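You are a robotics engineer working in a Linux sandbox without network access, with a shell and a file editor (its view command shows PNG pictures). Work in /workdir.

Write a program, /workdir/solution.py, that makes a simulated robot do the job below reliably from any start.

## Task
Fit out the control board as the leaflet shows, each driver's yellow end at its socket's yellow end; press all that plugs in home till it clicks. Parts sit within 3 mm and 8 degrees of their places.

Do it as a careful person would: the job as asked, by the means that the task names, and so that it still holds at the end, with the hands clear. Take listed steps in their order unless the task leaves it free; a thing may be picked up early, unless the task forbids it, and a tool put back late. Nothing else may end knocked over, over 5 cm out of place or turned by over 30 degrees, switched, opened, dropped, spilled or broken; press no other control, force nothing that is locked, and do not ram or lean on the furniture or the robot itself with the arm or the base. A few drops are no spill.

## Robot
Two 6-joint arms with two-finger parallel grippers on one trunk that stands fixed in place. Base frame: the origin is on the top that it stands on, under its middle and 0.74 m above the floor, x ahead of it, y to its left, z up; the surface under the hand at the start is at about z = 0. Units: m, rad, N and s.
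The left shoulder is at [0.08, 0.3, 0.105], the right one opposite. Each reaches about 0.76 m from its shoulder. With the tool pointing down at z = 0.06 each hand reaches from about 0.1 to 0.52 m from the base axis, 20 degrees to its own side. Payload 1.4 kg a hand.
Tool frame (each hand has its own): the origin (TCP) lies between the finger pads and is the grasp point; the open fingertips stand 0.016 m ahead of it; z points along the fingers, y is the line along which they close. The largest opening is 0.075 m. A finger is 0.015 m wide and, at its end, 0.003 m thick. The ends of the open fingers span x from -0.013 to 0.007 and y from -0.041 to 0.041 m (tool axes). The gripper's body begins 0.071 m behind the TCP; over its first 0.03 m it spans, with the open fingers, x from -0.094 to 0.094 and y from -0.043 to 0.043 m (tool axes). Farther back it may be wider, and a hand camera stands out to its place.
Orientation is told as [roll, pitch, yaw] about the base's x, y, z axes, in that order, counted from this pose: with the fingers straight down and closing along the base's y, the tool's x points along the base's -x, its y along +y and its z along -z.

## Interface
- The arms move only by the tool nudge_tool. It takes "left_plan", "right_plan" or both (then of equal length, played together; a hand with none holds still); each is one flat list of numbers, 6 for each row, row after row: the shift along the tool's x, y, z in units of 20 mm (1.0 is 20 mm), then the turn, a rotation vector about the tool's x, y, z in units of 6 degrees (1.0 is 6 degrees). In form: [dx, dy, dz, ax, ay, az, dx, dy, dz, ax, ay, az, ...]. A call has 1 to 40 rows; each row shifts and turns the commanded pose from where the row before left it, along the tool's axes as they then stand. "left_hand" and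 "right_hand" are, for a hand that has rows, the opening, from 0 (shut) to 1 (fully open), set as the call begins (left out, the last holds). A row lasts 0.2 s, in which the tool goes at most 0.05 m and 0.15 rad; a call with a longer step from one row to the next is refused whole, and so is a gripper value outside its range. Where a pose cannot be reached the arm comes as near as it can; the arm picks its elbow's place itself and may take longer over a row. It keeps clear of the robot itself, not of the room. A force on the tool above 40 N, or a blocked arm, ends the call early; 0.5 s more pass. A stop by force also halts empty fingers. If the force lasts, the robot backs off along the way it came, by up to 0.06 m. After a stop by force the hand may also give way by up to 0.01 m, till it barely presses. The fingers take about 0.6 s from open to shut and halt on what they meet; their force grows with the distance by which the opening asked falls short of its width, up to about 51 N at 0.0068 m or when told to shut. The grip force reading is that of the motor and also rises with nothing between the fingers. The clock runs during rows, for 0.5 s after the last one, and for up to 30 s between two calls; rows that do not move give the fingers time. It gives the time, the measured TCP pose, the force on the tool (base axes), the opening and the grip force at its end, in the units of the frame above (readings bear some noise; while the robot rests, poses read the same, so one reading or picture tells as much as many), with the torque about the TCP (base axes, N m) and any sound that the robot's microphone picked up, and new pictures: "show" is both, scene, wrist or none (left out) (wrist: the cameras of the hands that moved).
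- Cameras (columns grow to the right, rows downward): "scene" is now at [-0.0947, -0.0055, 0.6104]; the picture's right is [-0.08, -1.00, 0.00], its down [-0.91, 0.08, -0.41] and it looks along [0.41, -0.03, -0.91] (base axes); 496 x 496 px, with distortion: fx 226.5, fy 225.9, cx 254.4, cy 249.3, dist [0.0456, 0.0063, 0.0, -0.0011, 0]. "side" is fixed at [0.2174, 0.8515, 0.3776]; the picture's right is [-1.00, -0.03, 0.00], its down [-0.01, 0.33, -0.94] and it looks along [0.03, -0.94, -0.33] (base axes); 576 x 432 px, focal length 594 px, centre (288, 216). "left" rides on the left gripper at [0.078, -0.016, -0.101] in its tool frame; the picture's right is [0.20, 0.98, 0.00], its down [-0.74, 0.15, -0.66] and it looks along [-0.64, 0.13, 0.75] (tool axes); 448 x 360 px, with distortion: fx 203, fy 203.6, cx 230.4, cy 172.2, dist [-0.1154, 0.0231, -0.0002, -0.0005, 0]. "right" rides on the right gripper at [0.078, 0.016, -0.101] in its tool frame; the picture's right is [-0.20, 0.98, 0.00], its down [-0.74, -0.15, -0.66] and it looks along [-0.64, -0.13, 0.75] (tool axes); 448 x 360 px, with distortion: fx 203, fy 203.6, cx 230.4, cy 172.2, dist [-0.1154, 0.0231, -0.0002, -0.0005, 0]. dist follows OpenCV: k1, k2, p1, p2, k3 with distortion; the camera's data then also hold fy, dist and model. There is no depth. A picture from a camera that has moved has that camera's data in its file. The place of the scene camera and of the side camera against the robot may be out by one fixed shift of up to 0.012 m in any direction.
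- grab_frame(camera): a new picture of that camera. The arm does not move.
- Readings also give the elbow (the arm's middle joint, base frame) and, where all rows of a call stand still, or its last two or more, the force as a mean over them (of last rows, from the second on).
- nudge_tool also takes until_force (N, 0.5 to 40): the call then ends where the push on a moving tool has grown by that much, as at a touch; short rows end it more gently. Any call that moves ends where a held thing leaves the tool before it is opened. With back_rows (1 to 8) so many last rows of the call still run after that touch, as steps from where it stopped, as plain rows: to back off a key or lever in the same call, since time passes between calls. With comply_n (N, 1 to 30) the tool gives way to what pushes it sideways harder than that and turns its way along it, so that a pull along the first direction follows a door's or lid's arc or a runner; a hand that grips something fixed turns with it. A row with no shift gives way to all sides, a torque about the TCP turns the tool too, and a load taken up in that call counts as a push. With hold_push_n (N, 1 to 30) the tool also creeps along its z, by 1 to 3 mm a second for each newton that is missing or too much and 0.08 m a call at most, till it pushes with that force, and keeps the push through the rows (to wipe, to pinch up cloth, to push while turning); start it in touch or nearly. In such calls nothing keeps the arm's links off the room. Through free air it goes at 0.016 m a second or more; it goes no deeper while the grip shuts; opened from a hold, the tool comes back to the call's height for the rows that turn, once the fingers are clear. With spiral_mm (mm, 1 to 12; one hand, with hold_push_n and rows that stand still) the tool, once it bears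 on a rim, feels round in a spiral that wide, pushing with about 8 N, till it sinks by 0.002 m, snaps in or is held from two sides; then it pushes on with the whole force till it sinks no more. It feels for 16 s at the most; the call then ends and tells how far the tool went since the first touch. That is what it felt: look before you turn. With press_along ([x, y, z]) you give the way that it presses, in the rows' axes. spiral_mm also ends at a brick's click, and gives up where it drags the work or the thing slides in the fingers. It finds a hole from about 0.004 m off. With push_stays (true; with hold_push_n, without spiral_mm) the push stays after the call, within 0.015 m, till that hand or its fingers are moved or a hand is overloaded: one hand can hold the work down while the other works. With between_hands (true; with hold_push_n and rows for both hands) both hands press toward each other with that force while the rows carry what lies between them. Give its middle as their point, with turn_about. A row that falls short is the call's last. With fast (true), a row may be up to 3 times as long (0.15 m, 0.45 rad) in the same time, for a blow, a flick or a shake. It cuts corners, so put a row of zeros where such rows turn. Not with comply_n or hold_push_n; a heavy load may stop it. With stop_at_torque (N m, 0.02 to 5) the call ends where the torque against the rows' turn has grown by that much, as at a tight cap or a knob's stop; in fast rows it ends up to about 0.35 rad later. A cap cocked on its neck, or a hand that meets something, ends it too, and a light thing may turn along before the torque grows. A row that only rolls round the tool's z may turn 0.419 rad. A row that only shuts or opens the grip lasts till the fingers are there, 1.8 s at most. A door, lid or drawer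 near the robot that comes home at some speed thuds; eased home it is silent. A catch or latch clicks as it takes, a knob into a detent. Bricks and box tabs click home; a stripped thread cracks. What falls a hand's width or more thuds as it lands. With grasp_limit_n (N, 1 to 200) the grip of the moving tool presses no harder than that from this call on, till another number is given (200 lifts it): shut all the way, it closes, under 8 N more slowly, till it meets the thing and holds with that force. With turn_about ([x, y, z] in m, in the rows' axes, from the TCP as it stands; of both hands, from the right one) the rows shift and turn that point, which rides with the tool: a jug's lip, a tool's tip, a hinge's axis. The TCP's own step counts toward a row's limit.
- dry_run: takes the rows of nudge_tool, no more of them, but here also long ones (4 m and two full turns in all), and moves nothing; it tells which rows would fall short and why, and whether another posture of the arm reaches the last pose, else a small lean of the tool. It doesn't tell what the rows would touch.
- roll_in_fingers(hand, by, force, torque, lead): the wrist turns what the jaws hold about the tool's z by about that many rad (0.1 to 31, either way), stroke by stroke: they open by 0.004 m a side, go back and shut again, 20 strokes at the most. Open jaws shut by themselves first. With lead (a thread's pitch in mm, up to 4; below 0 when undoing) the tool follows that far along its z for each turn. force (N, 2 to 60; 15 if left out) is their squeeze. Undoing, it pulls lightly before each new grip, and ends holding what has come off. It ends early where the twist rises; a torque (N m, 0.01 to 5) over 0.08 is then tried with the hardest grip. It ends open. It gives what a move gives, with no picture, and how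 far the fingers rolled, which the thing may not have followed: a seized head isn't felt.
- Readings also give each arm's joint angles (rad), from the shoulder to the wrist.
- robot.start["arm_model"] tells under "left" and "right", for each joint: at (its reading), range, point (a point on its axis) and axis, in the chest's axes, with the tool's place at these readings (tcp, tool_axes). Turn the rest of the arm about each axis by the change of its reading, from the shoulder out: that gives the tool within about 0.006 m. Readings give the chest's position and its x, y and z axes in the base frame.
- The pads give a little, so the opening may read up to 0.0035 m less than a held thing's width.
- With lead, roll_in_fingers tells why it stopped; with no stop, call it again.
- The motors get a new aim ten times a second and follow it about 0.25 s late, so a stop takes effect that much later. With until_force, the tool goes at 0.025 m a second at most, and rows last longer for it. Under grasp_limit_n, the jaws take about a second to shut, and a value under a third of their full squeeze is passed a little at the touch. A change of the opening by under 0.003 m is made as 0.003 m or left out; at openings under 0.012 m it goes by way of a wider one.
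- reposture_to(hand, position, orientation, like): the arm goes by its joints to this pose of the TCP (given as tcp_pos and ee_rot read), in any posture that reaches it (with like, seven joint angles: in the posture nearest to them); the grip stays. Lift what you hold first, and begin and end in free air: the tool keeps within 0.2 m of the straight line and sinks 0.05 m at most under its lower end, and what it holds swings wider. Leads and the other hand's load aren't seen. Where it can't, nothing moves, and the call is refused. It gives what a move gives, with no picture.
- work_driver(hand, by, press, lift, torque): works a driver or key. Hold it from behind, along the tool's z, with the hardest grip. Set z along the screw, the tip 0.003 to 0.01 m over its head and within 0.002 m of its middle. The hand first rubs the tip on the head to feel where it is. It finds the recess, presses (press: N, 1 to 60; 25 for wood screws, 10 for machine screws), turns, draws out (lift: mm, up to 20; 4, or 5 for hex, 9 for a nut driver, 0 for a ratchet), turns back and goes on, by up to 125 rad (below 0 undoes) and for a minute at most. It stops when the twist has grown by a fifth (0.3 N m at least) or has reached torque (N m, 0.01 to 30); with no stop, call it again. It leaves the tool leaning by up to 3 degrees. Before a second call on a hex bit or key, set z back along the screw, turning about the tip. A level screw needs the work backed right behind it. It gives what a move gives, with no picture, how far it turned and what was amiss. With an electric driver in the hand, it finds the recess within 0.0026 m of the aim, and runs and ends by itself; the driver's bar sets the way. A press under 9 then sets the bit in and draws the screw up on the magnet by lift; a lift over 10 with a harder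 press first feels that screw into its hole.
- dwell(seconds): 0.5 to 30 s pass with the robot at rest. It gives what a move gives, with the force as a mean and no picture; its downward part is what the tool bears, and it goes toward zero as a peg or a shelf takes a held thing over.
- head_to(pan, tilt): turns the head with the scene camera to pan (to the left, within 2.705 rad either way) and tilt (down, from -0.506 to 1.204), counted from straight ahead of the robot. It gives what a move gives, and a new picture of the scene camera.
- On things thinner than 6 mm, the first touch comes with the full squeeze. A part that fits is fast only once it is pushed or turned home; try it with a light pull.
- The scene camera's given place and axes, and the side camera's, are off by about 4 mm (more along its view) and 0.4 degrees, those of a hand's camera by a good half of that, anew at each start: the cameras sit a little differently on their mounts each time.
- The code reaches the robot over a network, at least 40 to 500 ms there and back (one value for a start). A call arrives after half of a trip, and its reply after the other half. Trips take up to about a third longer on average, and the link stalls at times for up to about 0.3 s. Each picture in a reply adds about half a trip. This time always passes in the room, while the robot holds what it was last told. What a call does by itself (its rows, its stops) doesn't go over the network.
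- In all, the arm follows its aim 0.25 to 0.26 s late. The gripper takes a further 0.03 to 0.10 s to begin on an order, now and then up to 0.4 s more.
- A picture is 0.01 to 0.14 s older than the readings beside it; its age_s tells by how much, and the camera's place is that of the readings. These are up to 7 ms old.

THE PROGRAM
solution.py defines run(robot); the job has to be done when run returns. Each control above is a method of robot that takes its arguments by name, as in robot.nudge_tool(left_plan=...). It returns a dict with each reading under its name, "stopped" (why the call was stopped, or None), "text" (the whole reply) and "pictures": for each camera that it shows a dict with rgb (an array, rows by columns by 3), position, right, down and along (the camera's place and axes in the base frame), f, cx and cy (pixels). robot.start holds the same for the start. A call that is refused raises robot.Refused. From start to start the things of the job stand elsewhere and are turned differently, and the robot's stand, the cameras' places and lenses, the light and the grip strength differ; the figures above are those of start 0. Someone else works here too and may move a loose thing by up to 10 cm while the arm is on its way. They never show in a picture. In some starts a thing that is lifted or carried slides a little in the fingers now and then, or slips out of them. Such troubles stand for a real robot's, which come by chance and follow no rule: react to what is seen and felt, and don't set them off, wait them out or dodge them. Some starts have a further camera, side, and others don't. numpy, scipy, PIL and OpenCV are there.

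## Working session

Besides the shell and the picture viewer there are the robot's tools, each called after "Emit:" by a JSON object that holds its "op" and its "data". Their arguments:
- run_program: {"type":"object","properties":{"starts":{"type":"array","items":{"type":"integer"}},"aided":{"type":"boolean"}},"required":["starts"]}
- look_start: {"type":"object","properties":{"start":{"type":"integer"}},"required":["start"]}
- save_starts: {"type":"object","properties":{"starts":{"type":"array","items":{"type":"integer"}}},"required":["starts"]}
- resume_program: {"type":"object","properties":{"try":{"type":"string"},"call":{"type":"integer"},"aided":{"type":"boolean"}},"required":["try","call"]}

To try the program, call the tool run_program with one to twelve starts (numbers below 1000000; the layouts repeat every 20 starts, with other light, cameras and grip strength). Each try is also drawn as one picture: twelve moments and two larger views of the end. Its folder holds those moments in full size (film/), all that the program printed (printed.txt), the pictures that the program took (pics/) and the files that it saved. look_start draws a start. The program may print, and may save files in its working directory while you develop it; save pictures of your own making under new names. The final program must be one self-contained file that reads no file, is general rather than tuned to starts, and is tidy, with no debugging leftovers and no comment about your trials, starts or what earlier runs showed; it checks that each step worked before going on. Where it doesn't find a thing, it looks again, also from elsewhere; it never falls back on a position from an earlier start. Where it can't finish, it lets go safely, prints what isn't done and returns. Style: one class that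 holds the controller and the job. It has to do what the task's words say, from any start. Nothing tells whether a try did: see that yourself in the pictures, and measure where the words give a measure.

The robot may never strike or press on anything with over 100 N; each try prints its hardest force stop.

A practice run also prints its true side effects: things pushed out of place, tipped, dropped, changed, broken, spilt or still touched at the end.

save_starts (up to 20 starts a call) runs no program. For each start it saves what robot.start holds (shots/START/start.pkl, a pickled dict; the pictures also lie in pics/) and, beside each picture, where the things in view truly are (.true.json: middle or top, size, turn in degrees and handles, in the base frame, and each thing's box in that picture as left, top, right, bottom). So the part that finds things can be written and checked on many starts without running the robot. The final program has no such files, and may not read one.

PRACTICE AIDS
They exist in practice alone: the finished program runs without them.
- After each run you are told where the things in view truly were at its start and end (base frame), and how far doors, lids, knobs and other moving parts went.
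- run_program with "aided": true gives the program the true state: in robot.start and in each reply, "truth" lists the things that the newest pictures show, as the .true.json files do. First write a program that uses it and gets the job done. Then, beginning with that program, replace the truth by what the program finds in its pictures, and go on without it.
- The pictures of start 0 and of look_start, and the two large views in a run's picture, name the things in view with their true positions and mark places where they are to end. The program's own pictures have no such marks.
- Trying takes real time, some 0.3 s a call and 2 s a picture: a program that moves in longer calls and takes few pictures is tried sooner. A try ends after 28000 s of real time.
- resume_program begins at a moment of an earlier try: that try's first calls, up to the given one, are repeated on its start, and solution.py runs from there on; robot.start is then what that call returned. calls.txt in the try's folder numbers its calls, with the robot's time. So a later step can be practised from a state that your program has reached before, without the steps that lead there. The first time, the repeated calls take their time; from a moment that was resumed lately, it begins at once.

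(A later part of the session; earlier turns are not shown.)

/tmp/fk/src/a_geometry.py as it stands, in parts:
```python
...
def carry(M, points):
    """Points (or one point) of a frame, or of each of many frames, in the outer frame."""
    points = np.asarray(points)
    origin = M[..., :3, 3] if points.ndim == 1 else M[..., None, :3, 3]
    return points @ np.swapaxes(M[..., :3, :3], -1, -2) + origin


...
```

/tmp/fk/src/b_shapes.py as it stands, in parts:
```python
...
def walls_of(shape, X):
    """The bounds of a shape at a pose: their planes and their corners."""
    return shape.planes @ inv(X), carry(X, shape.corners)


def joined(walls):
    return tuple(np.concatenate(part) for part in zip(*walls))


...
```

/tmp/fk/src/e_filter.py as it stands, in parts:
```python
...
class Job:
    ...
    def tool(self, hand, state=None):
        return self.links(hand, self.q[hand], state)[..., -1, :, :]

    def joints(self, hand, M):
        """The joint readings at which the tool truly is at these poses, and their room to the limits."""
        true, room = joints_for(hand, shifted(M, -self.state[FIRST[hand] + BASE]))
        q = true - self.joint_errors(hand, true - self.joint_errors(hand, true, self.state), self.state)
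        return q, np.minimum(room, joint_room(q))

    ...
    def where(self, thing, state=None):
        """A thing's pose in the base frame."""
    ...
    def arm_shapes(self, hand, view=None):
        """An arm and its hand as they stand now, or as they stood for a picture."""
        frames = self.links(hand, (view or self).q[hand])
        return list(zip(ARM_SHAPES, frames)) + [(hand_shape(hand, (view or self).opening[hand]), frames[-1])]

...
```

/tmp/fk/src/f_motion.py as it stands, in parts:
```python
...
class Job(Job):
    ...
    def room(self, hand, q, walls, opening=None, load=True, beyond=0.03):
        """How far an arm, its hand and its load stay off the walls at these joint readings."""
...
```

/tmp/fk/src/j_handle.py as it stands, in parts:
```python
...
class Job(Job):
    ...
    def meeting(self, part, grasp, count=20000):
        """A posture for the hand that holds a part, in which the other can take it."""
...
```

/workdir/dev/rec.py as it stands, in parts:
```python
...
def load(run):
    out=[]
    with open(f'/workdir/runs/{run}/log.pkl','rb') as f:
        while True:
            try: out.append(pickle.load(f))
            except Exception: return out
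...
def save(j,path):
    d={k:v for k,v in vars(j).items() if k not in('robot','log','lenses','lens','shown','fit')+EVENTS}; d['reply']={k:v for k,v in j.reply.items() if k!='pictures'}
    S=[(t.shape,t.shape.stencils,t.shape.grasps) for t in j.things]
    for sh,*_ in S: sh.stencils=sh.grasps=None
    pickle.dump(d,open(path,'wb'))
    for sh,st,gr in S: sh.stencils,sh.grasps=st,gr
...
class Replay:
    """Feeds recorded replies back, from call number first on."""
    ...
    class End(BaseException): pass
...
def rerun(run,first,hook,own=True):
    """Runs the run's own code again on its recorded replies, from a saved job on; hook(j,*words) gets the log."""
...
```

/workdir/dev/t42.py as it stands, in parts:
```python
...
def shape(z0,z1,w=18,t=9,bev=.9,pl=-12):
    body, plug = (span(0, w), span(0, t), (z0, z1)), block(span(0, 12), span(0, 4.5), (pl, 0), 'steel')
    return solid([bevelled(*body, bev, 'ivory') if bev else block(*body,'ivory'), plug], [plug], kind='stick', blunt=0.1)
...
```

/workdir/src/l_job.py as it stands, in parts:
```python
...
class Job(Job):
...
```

```bash
cd /workdir; cat > dev/rng.sh <<'EOF'
#!/bin/bash
# rng.sh run lo hi [exclude] [width]
awk -v a=$2 -v b=$3 '$2>=a && $2<=b' /workdir/runs/$1/notes.txt | grep -av "${4:-large}" | sed 's/np.float64//g; s/\(\.[0-9][0-9]\)[0-9]*/\1/g; s/  */ /g; s/\[ /[/g' | cut -c1-${5:-170}
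EOF
chmod +x dev/rng.sh; dev/rng.sh 022_start32 80 125; echo; dev/rng.sh 022_start37 605 690; cat dev/looks.py; cat dev/t59.py
```

```text
229 81 idea [219. 143. 5.] 2 driver blue 844 265 [0. 0. -1.]
248 86 idea [306. -448. 15.] 2 stick ivory 984 51 [0. 1. 0.]
256 88 idea [297.39 -441.62 18.8 ] 3 stick ivory 1643 549 [0. 1. -0.]
256 88 PLAN X driver 2.47 ['left', 'right'] [0.4 0.97]
270 92 part driver None left near True area 480 colour 0.86 values [1.85] miss [0.15 0.33 -0.54 -49.82 -2.68 -8.48] odds -2.12
273 96 settle left 3 [0.92 0.23 1.16 2.46 -1.75 -1.41]
274 97 part driver None left near True area 622 colour 0.14 values [0.79] miss [0.06 0.13 -0.21 7.12 9.22 0.79] odds -6.47
278 101 settle left 3 [0.24 0.03 0.68 -2.64 -4.14 4.06]
278 102 part driver None left near True area 620 colour 0.28 values [0.98] miss [0.07 0.11 -0.42 -5.79 3.08 3.37] odds -6.99
281 105 blocked left [-6.1 -0.11 -10.07 14.01 22.12 -3.52]
281 105 settle left 1 [-2.44 -0.04 -5.01 6.6 11.81 -6.13]
281 105 SETBACK the left hand is held off the driver
282 107 PLAN X driver 3.01 ['left', 'right'] [1.03 0.97]
292 110 part driver None left wide True area 461 colour 0.75 values [1.29 1.42] miss [0.48 -0.13 -0.41 -56.84 -13.21 4.11] odds -5.39
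296 114 settle left 3 [-0.36 -0.18 0.59 -1.86 -4.98 -1.54]
297 115 part driver None left near True area 626 colour 0.17 values [0.72] miss [0.11 0.17 -0.32 -21.38 -2.72 -5.38] odds -6.6
300 119 settle left 3 [-0.18 0.75 -0.76 3.23 2.73 0.84]
301 120 part driver None left wide True area 612 colour 0.28 values [0.73 0.81] miss [-0.16 0.11 -0.28 -53.41 -10.98 -6.24] odds -6.95
305 124 settle left 3 [0.29 0.82 -0.29 3.19 -0.33 4.58]
306 125 shut left 19.6 20.3 51.9

1139 605 press right 18 [1.98 -0.19 15.16] [-3.7 0.89 -7.21 0.93 27.89 -1.38] snap
1140 606 SEAT 0 True [-1.23 -0.18 -2.72 -20.09 11.8 -7.78] -2.43
1143 608 END extruder driver True True [-1.23 -0.18 -2.72 -20.09 11.8 -7.78]
1143 608 STEP 10 A fuse
1143 608 PLAN 10 A fuse 11.01 ['right', 'left', 'right'] [3.52 0.38 1.94]
1152 611 part fuse None right near True area 478 colour 1.72 values [2.7] miss [-1.15 0.25 0.18 -4.76 2.97 6.77] odds -2.27
1157 615 settle right 3 [-0.71 -0.15 0.76 -1.66 1.31 2.2 ]
1158 616 part fuse None right near True area 636 colour 1.54 values [1.87] miss [0.37 -0.09 -0.2 -6.17 -7.25 -5.33] odds -5.73
1162 620 settle right 3 [0.49 -1.33 0.03 -2.59 -1.04 -3.47]
1163 621 part fuse None right near True area 632 colour 1.64 values [1.87] miss [-0.2 -0.03 -0.02 -5.33 -2.14 -2.6 ] odds -6.48
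1167 625 blocked right [-0.3 -6.26 -11.16 -15.73 2.06 8.81]
1167 625 settle right 2 [-0.19 -2.02 -3.68 -6.42 0.91 2.26]
1167 625 SETBACK the right hand is held off the fuse
1188 631 part fuse None left wide True area 519 colour 1.8 values [1.36 2.24] miss [2.78 -0.49 -0.65 -19.47 17.58 9.97] odds 7.97
1192 635 settle left 3 [0.74 0.68 1.76 -1.8 -2.15 -1.14]
1193 636 part fuse None left near True area 633 colour 1.61 values [1.78] miss [-0.66 0.58 -0.53 -7.49 9.02 1.35] odds -4.74
1197 639 settle left 3 [-0.18 0.22 -0.07 -0.01 2.51 2.17]
1198 640 part fuse None left near True area 621 colour 1.57 values [1.67] miss [-1.19 1.41 -0.63 -2.31 13.79 -1. ] odds -3.35
1202 644 blocked left [-0.01 1.94 -11.69 13.6 -3.12 3.52]
1202 644 settle left 2 [0.18 0.74 -3.95 5.61 -2.4 2.39]
1202 644 SETBACK the left hand is held off the fuse
1203 646 PLAN 10 A fuse 15.45 ['right', 'left', 'right'] [7.37 0.75 2.75]
1219 650 part fuse None right wide True area 498 colour 1.8 values [0.63 2.3 ] miss [-3.15 -0.05 0.14 -5.25 13.92 -6.07] odds 6.53
1224 654 settle right 3 [-0.49 0.69 0.74 1.25 -4.42 4.67]
1225 655 part fuse None right near True area 660 colour 1.6 values [1.82] miss [0.23 0.09 0.07 -5.58 -5.32 1.76] odds -6.02
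1229 659 settle right 3 [0.32 0.69 0.07 -0.29 2.04 -0.33]
1230 660 part fuse None right near True area 649 colour 1.53 values [1.82] miss [0.26 -0.2 -0.19 -8.32 -8.97 -2.18] odds -6.16
1235 664 blocked right [-2.58 -8.38 -10.46 -30.68 11.19 5.26]
1235 664 settle right 2 [-0.55 -2.41 -3.25 -13.24 5.01 1.76]
1235 664 SETBACK the right hand is held off the fuse
1236 666 PLAN 10 A fuse 15.38 ['right', 'left', 'right'] [6.59 0.67 3.96]
1243 669 part fuse None right near True area 493 colour 1.73 values [2.58] miss [-0.28 0.05 0.21 -1.39 2.08 1.93] odds -6.16
1248 673 settle right 3 [0.02 -0.32 0.3 1.42 -0.03 0.77]
1249 674 part fuse None right near True area 631 colour 1.43 values [1.77] miss [0.28 0.1 -0.22 -6.57 -2.43 0.43] odds -6.26
1253 678 settle right 3 [0.57 -0.05 -0.05 -0.5 0.27 0.68]
1254 679 part fuse None right near True area 625 colour 1.5 values [1.88] miss [-0.05 -0.14 -0.12 -5.77 -0.43 -1.8 ] odds -6.91
1258 683 settle right 3 [-0.19 -0.82 -2.69 -3.78 0.56 -1.1 ]
1260 684 shut right 18.9 19.0 52.0
1261 685 settle right 0 [1.35 3.09 13.1 13.38 -7.08 -2.04]
1262 686 part fuse right right wide True area 671 colour 1.07 values [0.83 1.15] miss [0.77 1.91 1.19 -9.02 -11.89 99.04] odds 1.67
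import sys,glob,cv2; sys.path.insert(0,'/workdir/dev')
from mont import mont
run=sys.argv[1]; fs=[]
for a in sys.argv[2:]:
    lo,hi=(map(int,a.split('-')) if '-' in a else (int(a),int(a)))
    fs+=[f for f in sorted(glob.glob(f'/workdir/runs/{run}/look/*.jpg')) if lo<=int(f.split('/')[-1][:4])<=hi]
mont([cv2.imread(f)[...,::-1] for f in fs],3 if len(fs)>4 else 2,'/workdir/v/looks.png',[f.split('/')[-1][:-4] for f in fs])
from rec import *
from a_geometry import *
L=load(sys.argv[1]); a,b=map(int,sys.argv[2:4])
for n in range(a,b+1):
    name,kw,r=L[n]
    for h in HANDS:
        if h+'_plan' in kw:
            M=tool_reading(L[n-1][2] if h+'_tcp_pos' in L[n-1][2] else r,h); rows=np.reshape(kw[h+'_plan'],(-1,6))
            print(n,h,len(rows),'asked',M[:3,:3]@rows[:,:3].sum(0)*20,'went',(tool_reading(r,h)-M)[:3,3]*1e3,'at',np.array(r[h+'_tcp_pos'])*1e3,'F',r[h+'_contact_force'],kw.get(h+'_hand',''),r['stopped'] or '')
```

```bash
cd /workdir/dev; python3 t59.py 022_start32 98 105; python3 t59.py 022_start37 621 626; python3 t59.py 022_start37 640 645; python3 looks.py 022_start32 102 120; cp ../v/looks.png ../v/l1.png;  python3 looks.py 022_start37 611 621 631 640 660 679
```

```text
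98 left 1 asked [1.09 0.07 1.29] went [1.3 0.2 2.9] at [223.7 149.1  47.6] F [-0.6, 1.2, -0.6]  
99 left 1 asked [-0.17 -0.11 -1.61] went [ 0.2 -0.1 -0.9] at [223.9 149.   46.7] F [1.4, 0.0, -0.3]  
100 left 1 asked [-0.34 -0.   -0.7 ] went [-0.8  0.5 -1.5] at [223.1 149.5  45.2] F [-0.6, 0.8, -0.5]  
101 left 1 asked [ 0.5  -0.49  0.8 ] went [ 0.3 -0.5  0.2] at [223.4 149.   45.4] F [-1.4, 0.4, -1.0]  
102 left 1 asked [0. 0. 0.] went [0.1 0.  0. ] at [223.5 149.   45.4] F [-0.4, 0.7, -0.1]  
103 left 2 asked [ -5.    -1.27 -19.45] went [ -1.3  -1.2 -14.5] at [222.2 147.8  30.9] F [3.2, -0.1, 6.5]  
104 left 1 asked [-3.58 -0.04 -4.94] went [-1.2  0.  -0.1] at [221.  147.8  30.8] F [1.6, 2.4, 7.2]  
105 left 1 asked [5.7  0.25 9.9 ] went [0.1 0.2 0.4] at [221.1 148.   31.2] F [0.1, 0.6, 0.2]  
621 right 1 asked [0. 0. 0.] went [ 0.5 -0.4  0. ] at [ 163.1 -132.8   23.4] F [-1.3, -1.1, 0.4]  
622 right 1 asked [ -0.11  -2.78 -10.17] went [-0.5 -0.1 -6.4] at [ 162.6 -132.9   17. ] F [0.3, 3.0, 10.2]  
623 right 1 asked [ 0.29 -2.76 -3.82] went [ 0.6 -1.3  0.1] at [ 163.2 -134.2   17.1] F [-2.7, 1.0, 7.1]  
624 right 1 asked [-0.35 -1.49 -3.94] went [-0.2  0.5 -0.1] at [ 163.  -133.7   17. ] F [-1.2, 2.0, 10.9]  
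625 right 1 asked [ 0.29  6.09 11.71] went [-0.2 -0.1  0.8] at [ 162.8 -133.8   17.8] F [0.3, 0.0, -0.3]  
626 right 3 asked [ 1.16  4.86 29.73] went [ 1.6  3.9 26.6] at [ 164.4 -129.9   44.4] F [-0.6, -1.2, -2.3]  
640 left 1 asked [0. 0. 0.] went [ 0.1 -0.1  0.2] at [ 172.4 -162.7   30.5] F [0.1, 1.0, 0.3]  
641 left 1 asked [ 0.11 -0.43 -9.76] went [ 0.  -0.9 -6. ] at [ 172.4 -163.6   24.5] F [0.0, 1.2, 4.6]  
642 left 1 asked [-0.02  0.51 -3.88] went [ 0.   0.  -0.1] at [ 172.4 -163.6   24.4] F [-1.2, -0.7, 3.8]  
643 left 1 asked [-0.13  0.55 -3.88] went [-0.4 -0.1  0. ] at [ 172.  -163.7   24.4] F [1.5, -1.7, 5.1]  
644 left 1 asked [-0.01 -1.58 11.75] went [1.1 1.1 1.1] at [ 173.1 -162.6   25.5] F [1.4, -4.1, 1.8]  
645 left 2 asked [ 3.89  2.46 29.66] went [ 1.6  1.6 21.9] at [ 174.7 -161.    47.4] F [-1.0, 0.1, -1.7]  
```

View /workdir/v/l1.png

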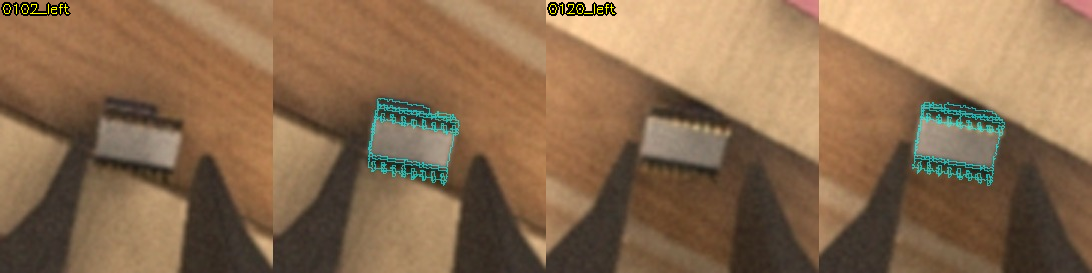

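View /workdir/v/looks.png

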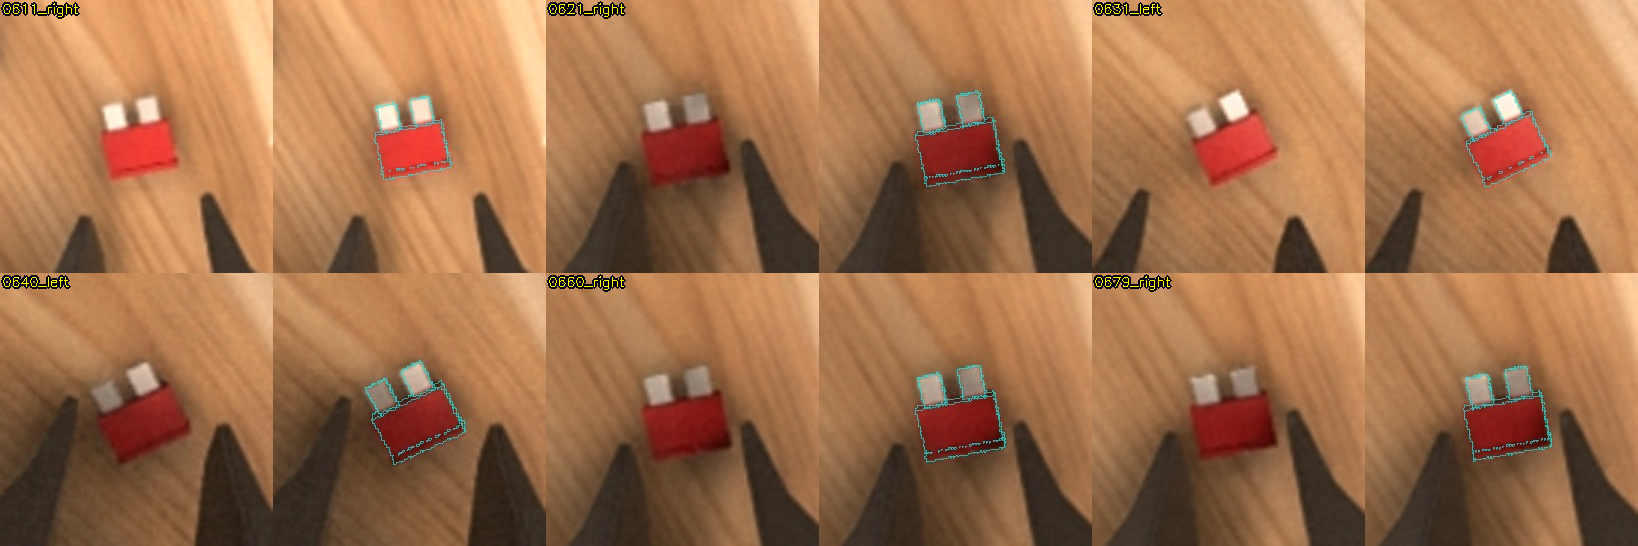

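```bash
cd /workdir; cat > dev/t68.py <<'EOF'
# at 'held off': estimated rooms
import sys; run=sys.argv[1]; 
sys.path.insert(0,'/workdir/dev')
from rec import *
sys.path.insert(0,f'/workdir/runs/{run}/src')
import l_job,j_handle,traceback
from l_job import *
N=[l.split() for l in open(f'/workdir/runs/{run}/notes.txt',errors='ignore')]
want=[int(l[1]) for l in N if 'held' in l and 'off' in l and 'hand' in l]; steps=[int(l[1]) for l in N if l[2]=='STEP']
take=j_handle.Job.take; cur={}
def t2(j,hand,part,grasp): cur.update(hand=hand,part=part,grasp=grasp); take(j,hand,part,grasp)
j_handle.Job.take=t2
def rooms(j,hand,q):
    o={}
    L=[('table',TABLE,np.eye(4))]+[('arm',*s) for s in j.arm_shapes(OTHER[hand])[-1:]]+[(t.name,t.shape,j.where(t)) for t in j.things if t.X is not None and t.holder!=hand]
    for nm,s,X in L:
        r=j.room(hand,q,joined([walls_of(s,X)]))
        if r<.008: o[nm]=float(round(r*1e3,1))
    return o
def hook(j,*w):
    if w[0]=='SETBACK' and 'hand is held off' in str(w[1]):
        h,p,g=cur['hand'],cur['part'],cur['grasp']; M=j.where(p)@g.G
        print(run,j.robot.n,h,p.name,p.holder,'tilt %.2f'%np.arccos(-M[2,2]),'now',rooms(j,h,j.q[h]),'goal',rooms(j,h,j.joints(h,M)[0]),'low %.1f'%(carry(j.where(p),p.shape.verts)[:,2].min()*1e3),'miss',gap(M,j.tool(h),M[:3,3])[:3]@M[:3,:3]*1e3,flush=True)
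        if j.robot.n>=last: raise Replay.End('ok')
for s in sorted({max(x for x in steps if x<w) for w in want}):
    last=max(w for w in want if max(x for x in steps if x<w)==s)
    import io,contextlib
    rerun(run,s,hook)
EOF
(for r in 32 25 27; do python3 dev/t68.py 022_start$r; done > /tmp/a.txt 2>&1 &  for r in 37 24 35; do python3 dev/t68.py 022_start$r; done > /tmp/b.txt 2>&1; wait); cat /tmp/a.txt /tmp/b.txt | grep -a "^022\|Error"
```

```text
022_start32 105 left driver None tilt 0.25 now {'parts board': 3.2, 'driver': 2.3} goal {'table': 6.4, 'parts board': 1.5, 'driver': 3.0} low -0.2 miss [1.08 0.53 5.88]
022_start32 417 left driver None tilt 0.03 now {'parts board': 2.9, 'driver': 2.2} goal {'parts board': 0.9, 'driver': 3.0} low 8.9 miss [1.15 0.82 6.31]
022_start32 583 right fuse None tilt 0.09 now {'fuse': 1.9} goal {'table': 7.5, 'fuse': 3.0} low 9.3 miss [-0.18  1.03  2.91]
022_start32 599 right fuse None tilt 0.35 now {'fuse': -0.9} goal {'table': 0.4, 'fuse': 3.1} low 9.4 miss [-0.08  4.03 11.11]
022_start32 956 left fuse None tilt 0.60 now {'control board': 1.8, 'fuse': 0.3} goal {'control board': -0.8, 'fuse': 3.1} low 43.0 miss [ 3.05 -2.88  4.91]
022_start32 975 left fuse None tilt 0.59 now {'control board': 1.2, 'fuse': 1.9} goal {'control board': -0.7, 'fuse': 3.1} low 43.0 miss [ 1.87 -1.13  2.2 ]
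022_start32 1301 right fuse left tilt 1.25 now {'arm': 1.6, 'fuse': 2.1} goal {'arm': 2.5, 'fuse': 3.9} low 165.2 miss [-0.15  1.66  0.66]
022_start25 402 left driver None tilt 0.48 now {'parts board': 1.1, 'driver': 0.9} goal {'parts board': -0.0, 'driver': 2.9} low 8.9 miss [-2.24  1.93  1.66]
022_start27 563 left driver None tilt 0.46 now {'control board': 5.4, 'driver': 1.8} goal {'control board': 7.6, 'driver': 3.0} low -0.1 miss [-1.79 -1.24 -2.07]
022_start27 635 right driver left tilt 1.21 now {} goal {'arm': 1.1, 'driver': 2.1} low 156.2 miss [  3.52 -21.42  61.08]
022_start37 275 right driver left tilt 0.77 now {'arm': 3.7, 'driver': 1.0} goal {'arm': 2.6, 'driver': 1.8} low 103.5 miss [-0.22  4.23 11.34]
022_start37 366 right driver left tilt 1.23 now {'arm': 4.4, 'driver': 0.4} goal {'arm': 1.2, 'driver': 2.6} low 206.6 miss [ 4.11 -3.1   4.89]
022_start37 625 right fuse None tilt 0.18 now {'table': 3.9, 'fuse': 2.5} goal {'table': -0.6, 'fuse': 2.9} low -0.0 miss [ 1.08 -0.41  4.81]
022_start37 644 left fuse None tilt 0.14 now {'table': 5.2, 'fuse': 2.4} goal {'table': 0.0, 'control board': 6.0, 'fuse': 2.4} low -0.2 miss [0.23 0.2  5.25]
022_start37 664 right fuse None tilt 0.13 now {'table': 3.0, 'fuse': 2.4} goal {'table': -1.2, 'fuse': 2.9} low -0.3 miss [1.5  0.47 4.29]
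022_start37 715 left fuse None tilt 0.05 now {'table': 2.5, 'fuse': 2.2} goal {'table': -0.4, 'fuse': 2.7} low 0.0 miss [ 1.02 -0.51  2.92]
022_start37 1300 right stick left tilt 1.62 now {'arm': -0.7, 'stick': 7.8} goal {'arm': 0.6, 'control board': -15.8, 'relay': -16.4, 'radio': -4.9, 'stick': 3.0} low 122.6 miss [-34.95  38.47  -6.24]
022_start24 108 right driver left tilt 1.07 now {'arm': 1.8, 'driver': 2.6} goal {'arm': 3.5, 'driver': 1.8} low 163.5 miss [-2.27  0.17  1.98]
022_start24 479 right driver None tilt 0.06 now {'control board': 1.5, 'driver': 2.6} goal {'control board': 0.9, 'driver': -0.2} low 43.6 miss [ 0.5  -0.41  5.57]
022_start24 971 left fuse right tilt 0.74 now {'arm': 1.0, 'fuse': 1.8} goal {'arm': 0.3, 'fuse': 4.1} low 184.9 miss [-0.66 -2.3   8.14]
022_start24 1326 left fuse None tilt 0.08 now {'table': 2.7, 'fuse': 1.1} goal {'table': -0.4, 'fuse': 2.9} low -0.1 miss [1.64 1.74 3.26]
022_start35 521 left driver right tilt 1.21 now {} goal {'arm': 5.1, 'driver': 3.4} low 244.1 miss [ 3.01 -4.99 38.97]
022_start35 1213 left fuse right tilt 0.53 now {'arm': -0.0, 'fuse': 1.9} goal {'arm': -0.2, 'fuse': 4.1} low 126.9 miss [ 0.11 -2.18  7.  ]
```

```bash
cd /workdir/dev; cat > t69.py <<'EOF'
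from rec import *
import re
L=load(sys.argv[1]); a,b=map(int,sys.argv[2:4])
for n in range(a,b+1):
    t=L[n][2].get('text','')
    m=[l for l in t.split('\n') if not re.match(r'^(left|right)_|time_s|chest|head pan',l) and l.strip()]
    if m: print(n,' / '.join(m)[:330])
EOF
./rng.sh 022_start27 617 636; python3 t59.py 022_start27 619 636; python3 t69.py 022_start27 619 636; echo; ./rng.sh 022_start35 505 522;  python3 t59.py 022_start35 512 521; python3 t69.py 022_start35 512 521
```

```text
1079 617 part driver left left wide True area 513 colour 0.45 values [-0.03 0.03] miss [-0.14 1.22 -0.14 -427.88 -60.98 -54.58] odds 19.18
1079 617 SETBACK the driver sits askew in the fingers
1081 619 PLAN Z1 driver 5.89 ['left', 'right', 'left'] [0.42 0.31 2.69]
1088 621 part driver left left wide True area 544 colour 0.41 values [0.11 0.19 0.2 ] miss [0. -0.56 4.17 156.06 30.44 26.74] odds -1.85
1095 624 part driver left right wide True area 527 colour 0.83 values [0.88 2.16 2.18] miss [-0.23 1.31 -0.04 38.43 11.97 297.42] odds 20.69
1099 627 blocked right [-1.5 12.43 -4.74 16.67 26.25 -132.85]
1099 627 settle right 1 [-0.7 6.11 -2.32 8.43 12.73 -66.37]
1100 628 part driver left right near True area 641 colour 0.81 values [2.02] miss [0.08 0.37 -0.04 13.18 -2.65 2.09] odds -5.62
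1104 631 blocked right [-5.76 14.83 -7.11 15.79 17.63 -137.41]
1104 631 settle right 1 [-2.78 7.41 -3.51 8.15 7.65 -67.98]
1105 632 part driver left right near True area 632 colour 0.91 values [2.13] miss [0.04 0.22 -0.03 5.71 0.31 2.48] odds -6.09
1109 635 blocked right [-5.76 40.8 -15.58 26.17 12.95 -175.56]
1109 635 settle right 1 [-2.93 20.5 -7.69 13.24 5.69 -87.13]
1109 635 SETBACK the right hand is held off the driver
1109 636 PLAN Z1 driver 6.42 ['left'] [6.42]
620 left 18 asked [70.46  5.21 42.46] went [0. 0. 0.] at [365.7 -57.5 160.9] F [-0.3, -0.2, 1.8]  
621 left 1 asked [0. 0. 0.] went [0.2 0.2 0.3] at [365.9 -57.3 161.2] F [1.0, -0.7, 0.5]  
622 right 1 asked [0. 0. 0.] went [-0.1 -0.2  0. ] at [ 266.4 -373.8  211.3] F [-0.3, -0.8, -0.1] 0.35066666666666674 
623 right 18 asked [  93.08  154.09 -152.28] went [ 92.4 234.2 -16.1] at [ 358.8 -139.6  195.2] F [-0.8, 0.5, -1.0]  
624 right 1 asked [0. 0. 0.] went [ 0.  -0.2  0. ] at [ 358.8 -139.8  195.2] F [-0.5, -0.2, 0.0]  
625 right 3 asked [ -8.23  25.42 -15.86] went [ -5.1  20.4 -13.1] at [ 353.7 -119.4  182.1] F [0.7, -1.1, 0.7]  
626 right 1 asked [-1.11  5.96 -1.48] went [-0.1  0.2 -0.1] at [ 353.6 -119.2  182. ] F [0.6, -0.2, -0.6]  
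627 right 2 asked [  3.31 -11.42   3.08] went [  2.  -10.5   2.8] at [ 355.6 -129.7  184.8] F [-1.3, 1.5, 0.3]  
628 right 1 asked [0. 0. 0.] went [-0.1  0.1  0. ] at [ 355.5 -129.6  184.8] F [-0.3, 0.6, 0.0]  
629 right 2 asked [-3.12 15.31 -4.87] went [ 0.8  8.9 -2. ] at [ 356.3 -120.7  182.8] F [2.5, -1.4, 0.4]  
630 right 1 asked [-3.37  6.88 -2.58] went [-0.2  0.  -0.1] at [ 356.1 -120.7  182.7] F [1.3, -0.3, 0.4]  
631 right 3 asked [  7.81 -13.09   5.27] went [  6.3 -11.7   4.7] at [ 362.4 -132.4  187.4] F [-2.8, 1.9, -0.9]  
632 right 1 asked [0. 0. 0.] went [-0.1  0.2  0.5] at [ 362.3 -132.2  187.9] F [-0.7, 1.7, 0.1]  
633 right 3 asked [ -6.05  37.73 -15.44] went [ 0.8 19.2 -8.5] at [ 363.1 -113.   179.4] F [2.8, -1.6, 0.6]  
634 right 2 asked [-4.96 19.4  -6.45] went [ 0.1 -0.2 -0.2] at [ 363.2 -113.2  179.2] F [1.3, -1.3, -0.4]  
635 right 4 asked [ 13.28 -38.11  12.89] went [ 13.9 -35.1  14.3] at [ 377.1 -148.3  193.5] F [-3.6, 1.7, -0.7]  
619 taken
620 left joints allow a turn about the tool's z of: [2.967, -1.222]
621 left joints allow a turn about the tool's z of: [2.967, -1.222]
622 right joints allow a turn about the tool's z of: [2.269, -2.269]
623 right joints allow a turn about the tool's z of: [0.524, -3.665]
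624 right joints allow a turn about the tool's z of: [0.524, -3.665]
625 right hand out of reach, approached as far as the arm can: row 3 (row 3: joint 6 at its end (1 is at the shoulder); short by 0.008 m and 0.07 rad) / right joints allow a turn about the tool's z of: [0.0, -4.189]
626 right hand out of reach, approached as far as the arm can: row 1 (row 1: joint 6 at its end (1 is at the shoulder); short by 0.007 m and 0.07 rad) / right joints allow a turn about the tool's z of: [0.0, -4.189]
627 right joints allow a turn about the tool's z of: [0.349, -3.84]
628 right joints allow a turn about the tool's z of: [0.349, -3.84]
629 right hand out of reach, approached as far as the arm can: row 2 (row 2: joint 6 at its end (1 is at the shoulder); short by 0.006 m and 0.07 rad) / right joints allow a turn about the tool's z of: [0.0, -4.189]
630 right hand out of reach, approached as far as the arm can: row 1 (row 1: joint 6 at its end (1 is at the shoulder); short by 0.008 m and 0.07 rad) / right joints allow a turn about the tool's z of: [0.0, -4.189]
631 right joints allow a turn about the tool's z of: [0.349, -3.84]
632 right joints allow a turn about the tool's z of: [0.349, -3.84]
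633 right hand out of reach, approached as far as the arm can: row 2 (row 2: joint 6 at its end (1 is at the shoulder); short by 0.005 m and 0.035 rad) / right joints allow a turn about the tool's z of: [0.0, -4.189]
634 right hand out of reach, approached as far as the arm can: row 1 (row 1: joint 6 at its end (1 is at the shoulder); short by 0.01 m and 0.052 rad) / right joints allow a turn about the tool's z of: [0.0, -4.189]
635 right joints allow a turn about the tool's z of: [0.698, -3.491]
636 taken

975 505 part driver right right near True area 672 colour -1.28 values [-0.67] miss [-0.02 -0.03 0.13 -8.64 0.39 1.49] odds -4.47
982 508 part driver right left wide True area 269 colour 0.72 values [0.22 0.35 0.39] miss [0.75 1.93 -0.55 2.81 -21.19 -59.92] odds 0.24
986 512 settle left 3 [0.85 1.04 -0.47 -0.5 6.8 -1.19]
987 513 part driver right left wide True area 350 colour 0.5 values [-0.01 0.15] miss [-0.26 0.1 -0.13 23.84 -59.68 -163.74] odds 6.25
992 517 settle left 3 [0.06 -2.31 0.12 -10.43 3.33 32.17]
992 518 part driver right left near True area 360 colour 0.37 values [-0.07] miss [0.02 0.26 -0.12 -7.16 -4.92 5.29] odds -4.18
996 521 blocked left [4.61 -26.25 -7.69 -14.92 1.8 48.91]
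996 521 settle left 1 [2.54 -12.94 -3.32 -10.53 3.5 26.19]
996 521 SETBACK the left hand is held off the driver
512 left 1 asked [0.97 0.73 0.36] went [ 0.1 -0.3  0.9] at [344.5  51.6 271.6] F [4.0, 1.3, 1.5]  
513 left 1 asked [0. 0. 0.] went [ 0.2  0.3 -0.1] at [344.7  51.9 271.5] F [-0.2, -0.8, 0.0]  
514 left 2 asked [-5.94  1.84  0.19] went [-4.3  2.8  0.7] at [340.4  54.7 272.2] F [1.2, 0.3, 0.7]  
515 left 1 asked [-1.34 -0.9  -0.85] went [-0.2  0.6 -1.3] at [340.2  55.3 270.9] F [0.4, 0.6, 0.3]  
516 left 1 asked [-1.12 -1.48  0.43] went [ 0.2  0.3 -0.1] at [340.4  55.6 270.8] F [1.4, -0.5, 0.6]  
517 left 1 asked [-1.31 -1.77  0.52] went [-0.9  0.5  0. ] at [339.5  56.1 270.8] F [1.1, 0.4, 0.5]  
518 left 1 asked [0. 0. 0.] went [0. 0. 0.] at [339.5  56.1 270.8] F [0.6, 0.2, 0.0]  
519 left 1 asked [  1.1  -13.83  -3.69] went [-0.1 -0.4  0.1] at [339.4  55.7 270.9] F [0.1, -0.6, 0.9]  
520 left 1 asked [  1.2  -13.43  -3.81] went [-0.4 -0.4 -1. ] at [339.   55.3 269.9] F [-1.2, 0.0, -0.3]  
521 left 2 asked [-1.98 26.46  6.98] went [-1.7 24.9  5.4] at [337.3  80.2 275.3] F [-0.8, -1.8, -1.1]  
512 left joints allow a turn about the tool's z of: [4.014, -0.175]
513 left joints allow a turn about the tool's z of: [4.014, -0.175]
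514 left joints allow a turn about the tool's z of: [4.189, 0.0]
515 left joints allow a turn about the tool's z of: [4.189, 0.0]
516 left joints allow a turn about the tool's z of: [4.189, 0.0]
517 left joints allow a turn about the tool's z of: [4.189, 0.0]
518 left joints allow a turn about the tool's z of: [4.189, 0.0]
519 left hand out of reach, approached as far as the arm can: row 1 (row 1: joint 6 at its end (1 is at the shoulder); short by 0.012 m and 0.017 rad) / left joints allow a turn about the tool's z of: [4.189, 0.0]
520 left hand out of reach, approached as far as the arm can: row 1 (row 1: joint 6 at its end (1 is at the shoulder); short by 0.012 m and 0.017 rad) / left joints allow a turn about the tool's z of: [4.189, 0.0]
521 left joints allow a turn about the tool's z of: [4.014, -0.175]
```

```bash
cd /workdir/dev; ./rng.sh 022_start39 365 412 "large\|settle"; echo; ./rng.sh 022_start32 1320 1381 "large\|settle"
```

```text
650 365 shut left 12.9 14.0 52.9
653 368 part driver left left wide True area 618 colour 0.61 values [0.69 0.72 0.74] miss [0.81 -1.35 0.09 98.84 34.36 49.69] odds -0.34
655 369 part driver left right near True area 598 colour -0.03 values [0.65] miss [1.67 0.29 -0.53 4.07 -53.66 12.34] odds -0.73
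660 370 PLAN Z2 driver 1.02 ['left'] [1.02]
666 372 part driver left left wide True area 608 colour 0.88 values [0.78 0.79] miss [0.2 -0.37 -2.58 116.47 33.15 9.26] odds -1.54
673 379 part driver left left near True area 602 colour 1.0 values [0.72] miss [0.01 0.03 -0.48 3.65 -2.42 -1.38] odds -3.94
681 386 press left 5 [0.58 -1.14 3.68] [-0.34 2.4 -0.3 6.71 3.59 -0.12] 
682 387 PECK [0. 0.] [-1.79 2.65 4.18 3.47 7.79 -1.51]
689 394 press left 5 [-0.22 0.24 4.77] [0.33 -0.61 -1.2 1.02 1.63 1.41] 
690 395 PECK [0. 0.] [1.07 -0.27 3.82 0.2 -1.28 1.29]
697 402 press left 5 [0.5 -0.76 4.69] [0.29 0.34 0.44 0.01 -0.01 2. ] 
698 403 PECK [0. 0.] [-0.26 0.52 5.14 -4.46 1.83 3.28]
700 404 press left 10 [-0.73 0.66 8.99] [-0.71 0.58 -1.71 5.66 -0.14 -3.96] 
702 405 press left 14 [-0.32 -0.74 12.79] [-0.62 0.89 -2.2 5.64 -0.14 -3.96] 
703 406 press left 18 [-0.3 -0.7 16.18] [-1.05 1.14 -2.81 10.99 1.05 -5.2 ] 
705 407 press left 22 [-0.91 0.67 18.96] [-1.61 1.07 -3.8 11.92 2.67 -7.78] 
707 409 part driver left left near True area 597 colour 1.02 values [0.76] miss [-0.02 0.02 -0.29 2.5 0.05 -0.14] odds -3.96
707 409 SEAT 0 False [-1.15 -1. 2.87 1.88 3.33 -7.39] 2.91
711 412 part driver board left near True area 475 colour 1.19 values [0.92] miss [0. 0.15 -0.67 1.86 -0.36 -6.31] odds -3.11
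711 412 END Z2 driver False True [-1.16 -1.1 2.98 -3.17 9.35 -0.14]

2251 1324 shut right 19.6 19.0 52.1
2254 1327 part fuse right right near True area 456 colour 1.05 values [2.1] miss [-0.63 -1.1 -0.22 -20.88 -2. -20.91] odds -1.43
2255 1328 part fuse right left near True area 157 colour 0.34 values [0.89] miss [-1.02 -0.93 0.17 0.05 -8.37 -8.8 ] odds -2.22
2261 1329 PLAN 30 A fuse 8.26 ['right'] [8.26]
2269 1331 part fuse right right wide True area 459 colour 0.57 values [0.27 0.17 0.56] miss [0.27 -1.53 2.42 -374.93 61.71 53.11] odds 23.09
2269 1331 SETBACK the fuse sits askew in the fingers
2269 1332 PLAN 30 A fuse 6.75 ['right'] [6.75]
2278 1334 part fuse right right near True area 282 colour 1.92 values [2.1] miss [0.08 -0.17 0.58 -0.12 -1.87 -5.08] odds -3.38
2281 1337 part fuse right right near True area 280 colour 1.54 values [1.72] miss [0.05 -0.08 0.78 -13.86 1.7 -1.52] odds -3.73
2288 1344 press right 5 [0.32 0.15 3.86] [-0.58 -1.96 -0.38 -14. -1.75 -1.72] 
2289 1345 PECK [0. 0.] [0.42 -0.41 5.81 3.08 -4.28 1.05]
2291 1346 press right 10 [0.06 0.65 7.45] [0.41 -3.04 -3.31 -19.99 -3.19 -4.68] 
2293 1347 press right 14 [-1.38 -0.01 12.02] [0.11 -3.97 -4.88 -25.9 -1.81 -4.58] 
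2294 1348 press right 18 [-1.59 0.26 14.52] [-0.44 -4.58 -5.55 -30.84 0.41 -2.08] 
2296 1349 press right 22 [-0.89 0.89 18.3 ] [-0.42 -5.23 -6.47 -38.11 -3.82 -1.11] 
2300 1351 press right 10 [-0.28 1.76 9.09] [-0.06 -2.14 -1.49 -15.91 -1.78 -2.74] 
2301 1352 press right 14 [-0.22 1.88 14.07] [-0.33 -2.74 -2.02 -20.79 -1.46 -3.96] 
2303 1353 press right 18 [-1.14 1.38 17.99] [-0.87 -3.22 -2.57 -24.49 1.64 -5.14] 
2304 1354 press right 22 [-0.79 1.71 20.71] [-1.77 -3.84 -3.52 -30.49 2. -3.4 ] 
2308 1356 press right 10 [-0.1 1.33 11.12] [0.18 -1.79 -1.7 -13.7 0.91 -3.64] 
2310 1357 press right 14 [-1.23 2.47 13.41] [-0.64 -2.76 -2.28 -16. -2.77 -3.01] 
2311 1358 press right 18 [-1.21 2.57 17.64] [-0.8 -3.33 -2.84 -18.73 1.22 -3.85] 
2313 1359 press right 22 [-1.37 3.07 20.33] [-2.25 -4.14 -4.59 -24.23 5.4 -6.86] 
2315 1361 part fuse right right near True area 278 colour 1.48 values [1.3] miss [-0.02 -0.06 0.23 -5.45 1.68 -0.65] odds -2.83
2315 1361 SEAT 0 False [1.25 0.28 2.29 28.15 -41.7 1.9 ] 2.66
2318 1364 part fuse board right near True area 205 colour 0.34 values [1.19] miss [-0.05 -0.59 -0.15 -13.07 2.44 -4.53] odds -1.63
2318 1364 END 30 A fuse False True [0.77 0.31 2.24 26.21 -49.02 6.76]
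2327 1368 part fuse board right near True area 239 colour 1.26 values [0.58] miss [0.4 1.92 -0.51 0.73 0.95 6.81] odds -1.47
2330 1371 part fuse board right near True area 249 colour 1.06 values [0.53] miss [-0.04 0.17 -0.17 15.12 -8.62 -0.06] odds -4.59
2334 1373 press right 12 [0.38 1.05 14.58] [3.61 3.76 2.34 12.58 -14.95 -0.08] 
2335 1374 press right 18 [-0.34 1.4 20.24] [3.59 3.54 1.83 10.06 -13.97 -2.48] 
2336 1375 press right 22 [-1.81 -0.18 22.32] [3.53 3.75 1.17 10.84 -17.99 -0.7 ] 
2338 1376 press right 26 [-1.07 1.01 26.03] [2.15 2.77 -1.31 0.93 -10.59 -0.83] 
2339 1377 press right 30 [-1.35 0.91 28.64] [1.48 2.63 -4.2 -2.92 -2.5 0.23] 
2341 1378 press right 34 [-1.65 0.78 32.96] [1.38 2.52 -4.59 -4.61 -3.32 -1.15] 
2344 1381 part fuse board right wide True area 257 colour 1.26 values [0.29 0.88] miss [-0.31 1.12 0.44 216.36 15.86 61.18] odds 7.15
2344 1381 END 30 A fuse False True [0.23 0.82 5.57 -136.16 -20.75 -17.15]
```

```bash
cd /workdir/dev; cat clicks.py; python3 clicks.py 022 | cut -c1-200
```

```text
import sys,glob,re
for run in sorted(glob.glob(f'/workdir/runs/{sys.argv[1]}_start*')):
    print('==',run.split('/')[-1]); line=''
    for l in open(run+'/notes.txt',errors='ignore'):
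        w=l.replace('[',' ').replace(']',' ').split()
        if len(w)<3: continue
        if w[2]=='STEP':
            if line: print(line)
            line='%-9s'%(w[3])
        elif w[2]=='press' and float(w[4])>5: line+=' %s'%w[4]+('*(%.0f)'%(sum(float(x)**2 for x in w[5:8])**.5) if 'snap' in l else '')
        elif w[2]=='PECK': line+=' p%.1f'%float(w[7])
        elif w[2]=='SEAT': line+=' |%.1f'%float(w[-1])
        elif w[2]=='PLAN' : line+=' '+''.join(x.strip("',")[0].upper() for x in w if 'left' in x or 'right' in x)
        elif w[2]=='SETBACK': line+=' X'
        elif w[2]=='END': line+=' END'
    print(line[:700])
== 022_start21
X         LR LR R p6.1 p5.7 p6.8 p5.8 10 14 18*(14) |-0.6 END
Y         LR X LR X LR LR R p6.7 10 14 18 22 |4.0 p5.9 10 14 18 22*(18) |-0.4 END
Z1        LR X LR X LR X LR X X X X X X LR X LR X LR X LR X X
Z2        LR X LR X LR X LR X X X X
== 022_start24
X         LR LR X LR X LR X LR R p5.2 p7.3 p6.8 p7.6 10 14 18 22 |9.9 END LR LR R p6.2 10 14 18*(16) |0.1 END
Y         LR LR R p6.2 10 14 18*(14) |0.1 END
Z1        LR LR R p5.6 p6.0 p5.9 p6.1 10 14 18 22*(18) |-0.5 END
Z2        RL X RL RL X RL L p5.5 10 14 18 22*(18) |-0.6 END
extruder  LR LR R p4.8 10 14 18*(14) |-1.9 END
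10        RL RL L p6.4 10 14 18*(14) |1.4 END
15        R R p5.6 p5.5 p5.6 p4.9 10 14 18*(14) |-0.6 END
30        RL X X X RL RL X RL X X RL RL X RL X X RL RL X RL X RL X RL X RL RL X
relay     LR LR R p9.1 10 14 18 22*(19) |3.0 END
radio     L L p4.8 p5.3 p6.9 p5.8 10 14*(12) |1.0 END
memory    RLR RLR LR R 7 p11.4 p11.3 p11.0 8 13 |10.0 p11.9 p12.2 p12.8 p11.7 8 13 |11.7 p11.7 p12.7 8 13 |11.4 p8.6 10 14*(12) |2.5 END
30        LR X LR LR R p6.7 p6.4 p7.0 p7.8 10 14 18 22 |6.9 p6.1 p6.5 10 14 18 22*(18) |0.6 END
fan       R R p7.7 8 13 |3.0 END 12 18 22 26 30 34 END
== 022_start25
X         LR LR R p3.5 10 14 18 22*(17) |-2.3 END
Y         LR LR R p7.4 p7.3 10 14 18 22 |6.8 p7.0 p6.3 p6.3 10 14 18 22*(19) |-0.5 END
Z1        LR X LR X LR LR R p5.6 10 14 18 22*(17) |-0.6 END
Z2        LR LR R p5.8 p5.9 10 14 18*(16) |-0.8 END
extruder  LR X LR LR R p5.6 10 14 18 22*(19) |-0.7 END
10        RL RL L p5.6 10 14 18*(17) |0.2 END
15        RL RL L p6.0 10 14 18*(15) |-0.0 END
30        RL RL L p5.8 10 14 18*(16) |0.0 END
relay     LR LR R X RLR LR R p6.8 10 14 18*(16) |0.0 END
radio     L L p6.0 p4.6 10 14 18*(13) |0.4 END
memory    RL RL L 7 p12.9 p13.8 p15.0 8 13 |11.8 p13.1 p12.8 8 13 |12.1 p13.0 8 13 |12.1 p14.1 p9.4 p11.6 p13.4 8 13*(11) |3.2 END
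fan       R X R X R X R X R X X R R p7.4 8 13 |1.6 END
== 022_start27
X         LR LR R X R X RLR LR R X RLR LR R X LR LR R X R X RLR LR R X R X LR LR R X R X RLR LR R X R X LR LR R X R X
Y         R p5.5 p4.7 p5.6 10 14 18*(12) |-1.0 END
Z1        LR X RL RL L X LRL X L p5.1 10 14 18*(16) |-0.6 END
Z2        LR LR R p6.0 p6.6 10 14 18*(14) |-0.4 END
extruder  LR LR R p5.0 p5.4 p5.3 10 14 18 22*(17) |-1.8 END
10        RLR RLR LR RLR LR R X R X RLR LR R X R X RL RL L p7.0 p5.4 p5.8 10 14 18*(16) |-0.2 END
15        RL RL L p6.8 10 14 18*(16) |-0.4 END
30        RL RL L p5.7 10 14 18*(16) |-0.2 END
relay     X X
== 022_start29
X         LR X LR X LR X LR X LR X LR X LR X LR X X LR X LR X LR X LR X X
Y         LR X LR X LR X LR X X X LR X LR X LR X
== 022_start30
X         LR LR R p5.4 10 14 18 22*(19) |-0.6 END
Y         LR X LR X LR LR R X R X LR X LR X LR X LR X X LR X LR X LR X LR X X
Z1        LR X LR X LR X LR X X X X X X
== 022_start32
X         LR X LR LR R p5.2 p4.7 10 14 18 22*(17) |-1.4 END
Y         LR LR R p5.8 10 14 18 22*(16) |-1.0 END
Z1        LR LR R p5.6 p6.4 p6.0 10 14 18 22*(18) |-1.0 END
Z2        LR LR R p5.3 p5.2 10 14 18 22*(16) |-0.7 END
extruder  LR X LR LR R p6.4 10 14 18 22*(18) |-1.4 END
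10        RLR RLR LR R p4.6 10 14 18*(15) |-0.9 END
15        RLR X RLR X RLR RLR LR R p7.7 10 14 18 22*(17) |0.6 END
30        RLR RLR LR R X R p3.8 10 14 18 22 10 14 18 22 10 14 18 22 |1.1 END 12 18 END X LR X LR X LR X LR LR R p6.1 X LR LR X LR X LR R X R p5.8 10 14 18 22 10 14 18 22 10 14 18 22 |2.7 END 12 18 22 
== 022_start33
X         LRL LRL LRL X LRL RL X RL X RL L X LRL X LRL X LRL X LRL LRL X LRL X LRL X LRL X LRL X L L X L X
Y         L X L X LRL RL L p5.5 10 14 18*(16) |-0.3 END
Z1        RL X RL X RL X RL X RL X RL RL X RL L p4.4 p5.1 10 14 18 22*(17) |-1.8 END
Z2        RL RL L p5.5 10 14 18*(13) |-1.1 END
extruder  LR LR R X
== 022_start35
X         LRL LRL RL L X L X LRL X RL X LRL LRL X LRL RL L X L X LRL RL L p6.0 p5.5 10 14 18 22*(17) |-1.4 END
Y         LR X LR LR X LR X LR X RL RL L X L X LRL RL X RL X RL RL L X L X LRL RL L p5.5 p6.1 10 14 18*(14) |-0.6 END
Z1        RL RL L p5.2 10 14 18*(13) |-1.3 END
Z2        LR LR R p5.5 p5.6 p4.9 p4.8 10 14 18*(15) |-1.3 END
extruder  LR LR X LR R p5.0 p5.2 10 14 18*(14) |-0.5 END
10        RLR RLR LR X R X RLR LR R X R X RL RL L p6.5 p6.1 p8.8 10 14 18 22*(18) |0.4 END
15        RL RL X
== 022_start37
X         LR LR R p5.1 10 14 18 22 10 14 18*(16) |-2.0 END
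Y         LR LR X LR R p4.8 p5.2 10 14 18 22 |2.9 END 12 18*(16) END
Z1        LR LR X LR X LR R p4.2 10 14 18 22*(17) |-3.0 END
Z2        LRL LRL X LRL RL X RL X LR LR R p4.7 10 14 18 22*(17) |-1.8 END
extruder  LR LR R p3.5 p4.6 p4.5 10 14 18 22 10 14 18*(15) |-2.4 END
10        RLR X X RLR X RLR LR X LR LR R p5.3 p6.6 10 14 18 22*(18) |0.4 END
15        RL RL L p5.2 10 14 18 22*(19) |-0.7 END
30        RL RL X RL X LR LR R p5.4 p7.3 p6.4 p6.1 10 14 18 22*(19) |0.7 END
relay     LR LR R p5.8 10 14 18 22*(18) |-1.5 END
radio     L L p5.3 10 14*(12) |1.1 END
memory    RL RLR LRL RL L X LRL RL L X LRL X LR X L L 7 p12.3 p12.2 p8.0 10 14*(13) |1.7 END
fan       R R p9.2 8 13 |0.7 END
== 022_start38
X         LRL X LRL LRL X X X X X X X X X X X X X
Y         X LRL X X X X X X X X
== 022_start39
X         LR X LR LR R p6.6 p6.5 p6.9 10 14 18*(14) |0.9 END
Y         LR LR X LR X LR R p7.1 p5.4 10 14 18*(13) |-0.3 END
Z1        LR LR R p5.5 10 14 18 22*(16) |-0.9 END
Z2        LRL LRL RL L p4.2 p3.8 p5.1 10 14 18 22 |2.9 END
```

```bash
cd /workdir; mkdir -p /tmp/cases; cat > dev/t70.py <<'EOF'
# dump job states where route / meeting failed
import sys; run=sys.argv[1]
sys.path.insert(0,'/workdir/dev')
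from rec import *
sys.path.insert(0,f'/workdir/runs/{run}/src')
import l_job,j_handle,f_motion,traceback,shutil
from l_job import *
N=[l.split() for l in open(f'/workdir/runs/{run}/notes.txt',errors='ignore')]
want=[int(l[1]) for l in N if l[2]=='SETBACK' and ('clear' in l or 'meet' in l)]; steps=[int(l[1]) for l in N if l[2]=='STEP']
route=f_motion.Job.route; meeting=j_handle.Job.meeting; seen=[]
def dump(j,kind,**kw):
    j.case=dict(kind=kind,**kw); n=j.robot.n
    if not any(abs(n-m)<3 for m in seen):
        seen.append(n); save(j,f'/workdir/runs/{run}/case_{n}.pkl')
    if n>=last or len([m for m in seen if m>=s])>=5: raise Replay.End('ok')
def r2(j,hand,goal,*a):
    p=route(j,hand,goal,*a)
    if p is None:
        st=[f.name for f in traceback.extract_stack()][-5:-1]
        if 'viewpoint' not in st: dump(j,'route',hand=hand,goal=goal,st=st)
    return p
def m2(j,part,grasp):
    try: return meeting(j,part,grasp)
    except Setback: dump(j,'meet',part=part,grasp=grasp); raise
f_motion.Job.route=r2; j_handle.Job.meeting=m2
for s in sorted({max(x for x in steps if x<w) for w in want}):
    last=max(w for w in want if max(x for x in steps if x<w)==s)
    rerun(run,s,lambda *a:None)
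EOF
(for r in 24 25 27 37 21; do python3 dev/t70.py 022_start$r; done > /tmp/a.txt 2>&1 &  for r in 35 33 30 39; do python3 dev/t70.py 022_start$r; done > /tmp/b.txt 2>&1; wait); ls runs/022_*/case_* | wc -l; grep -a "Error" /tmp/a.txt /tmp/b.txt
```

```text
64
```

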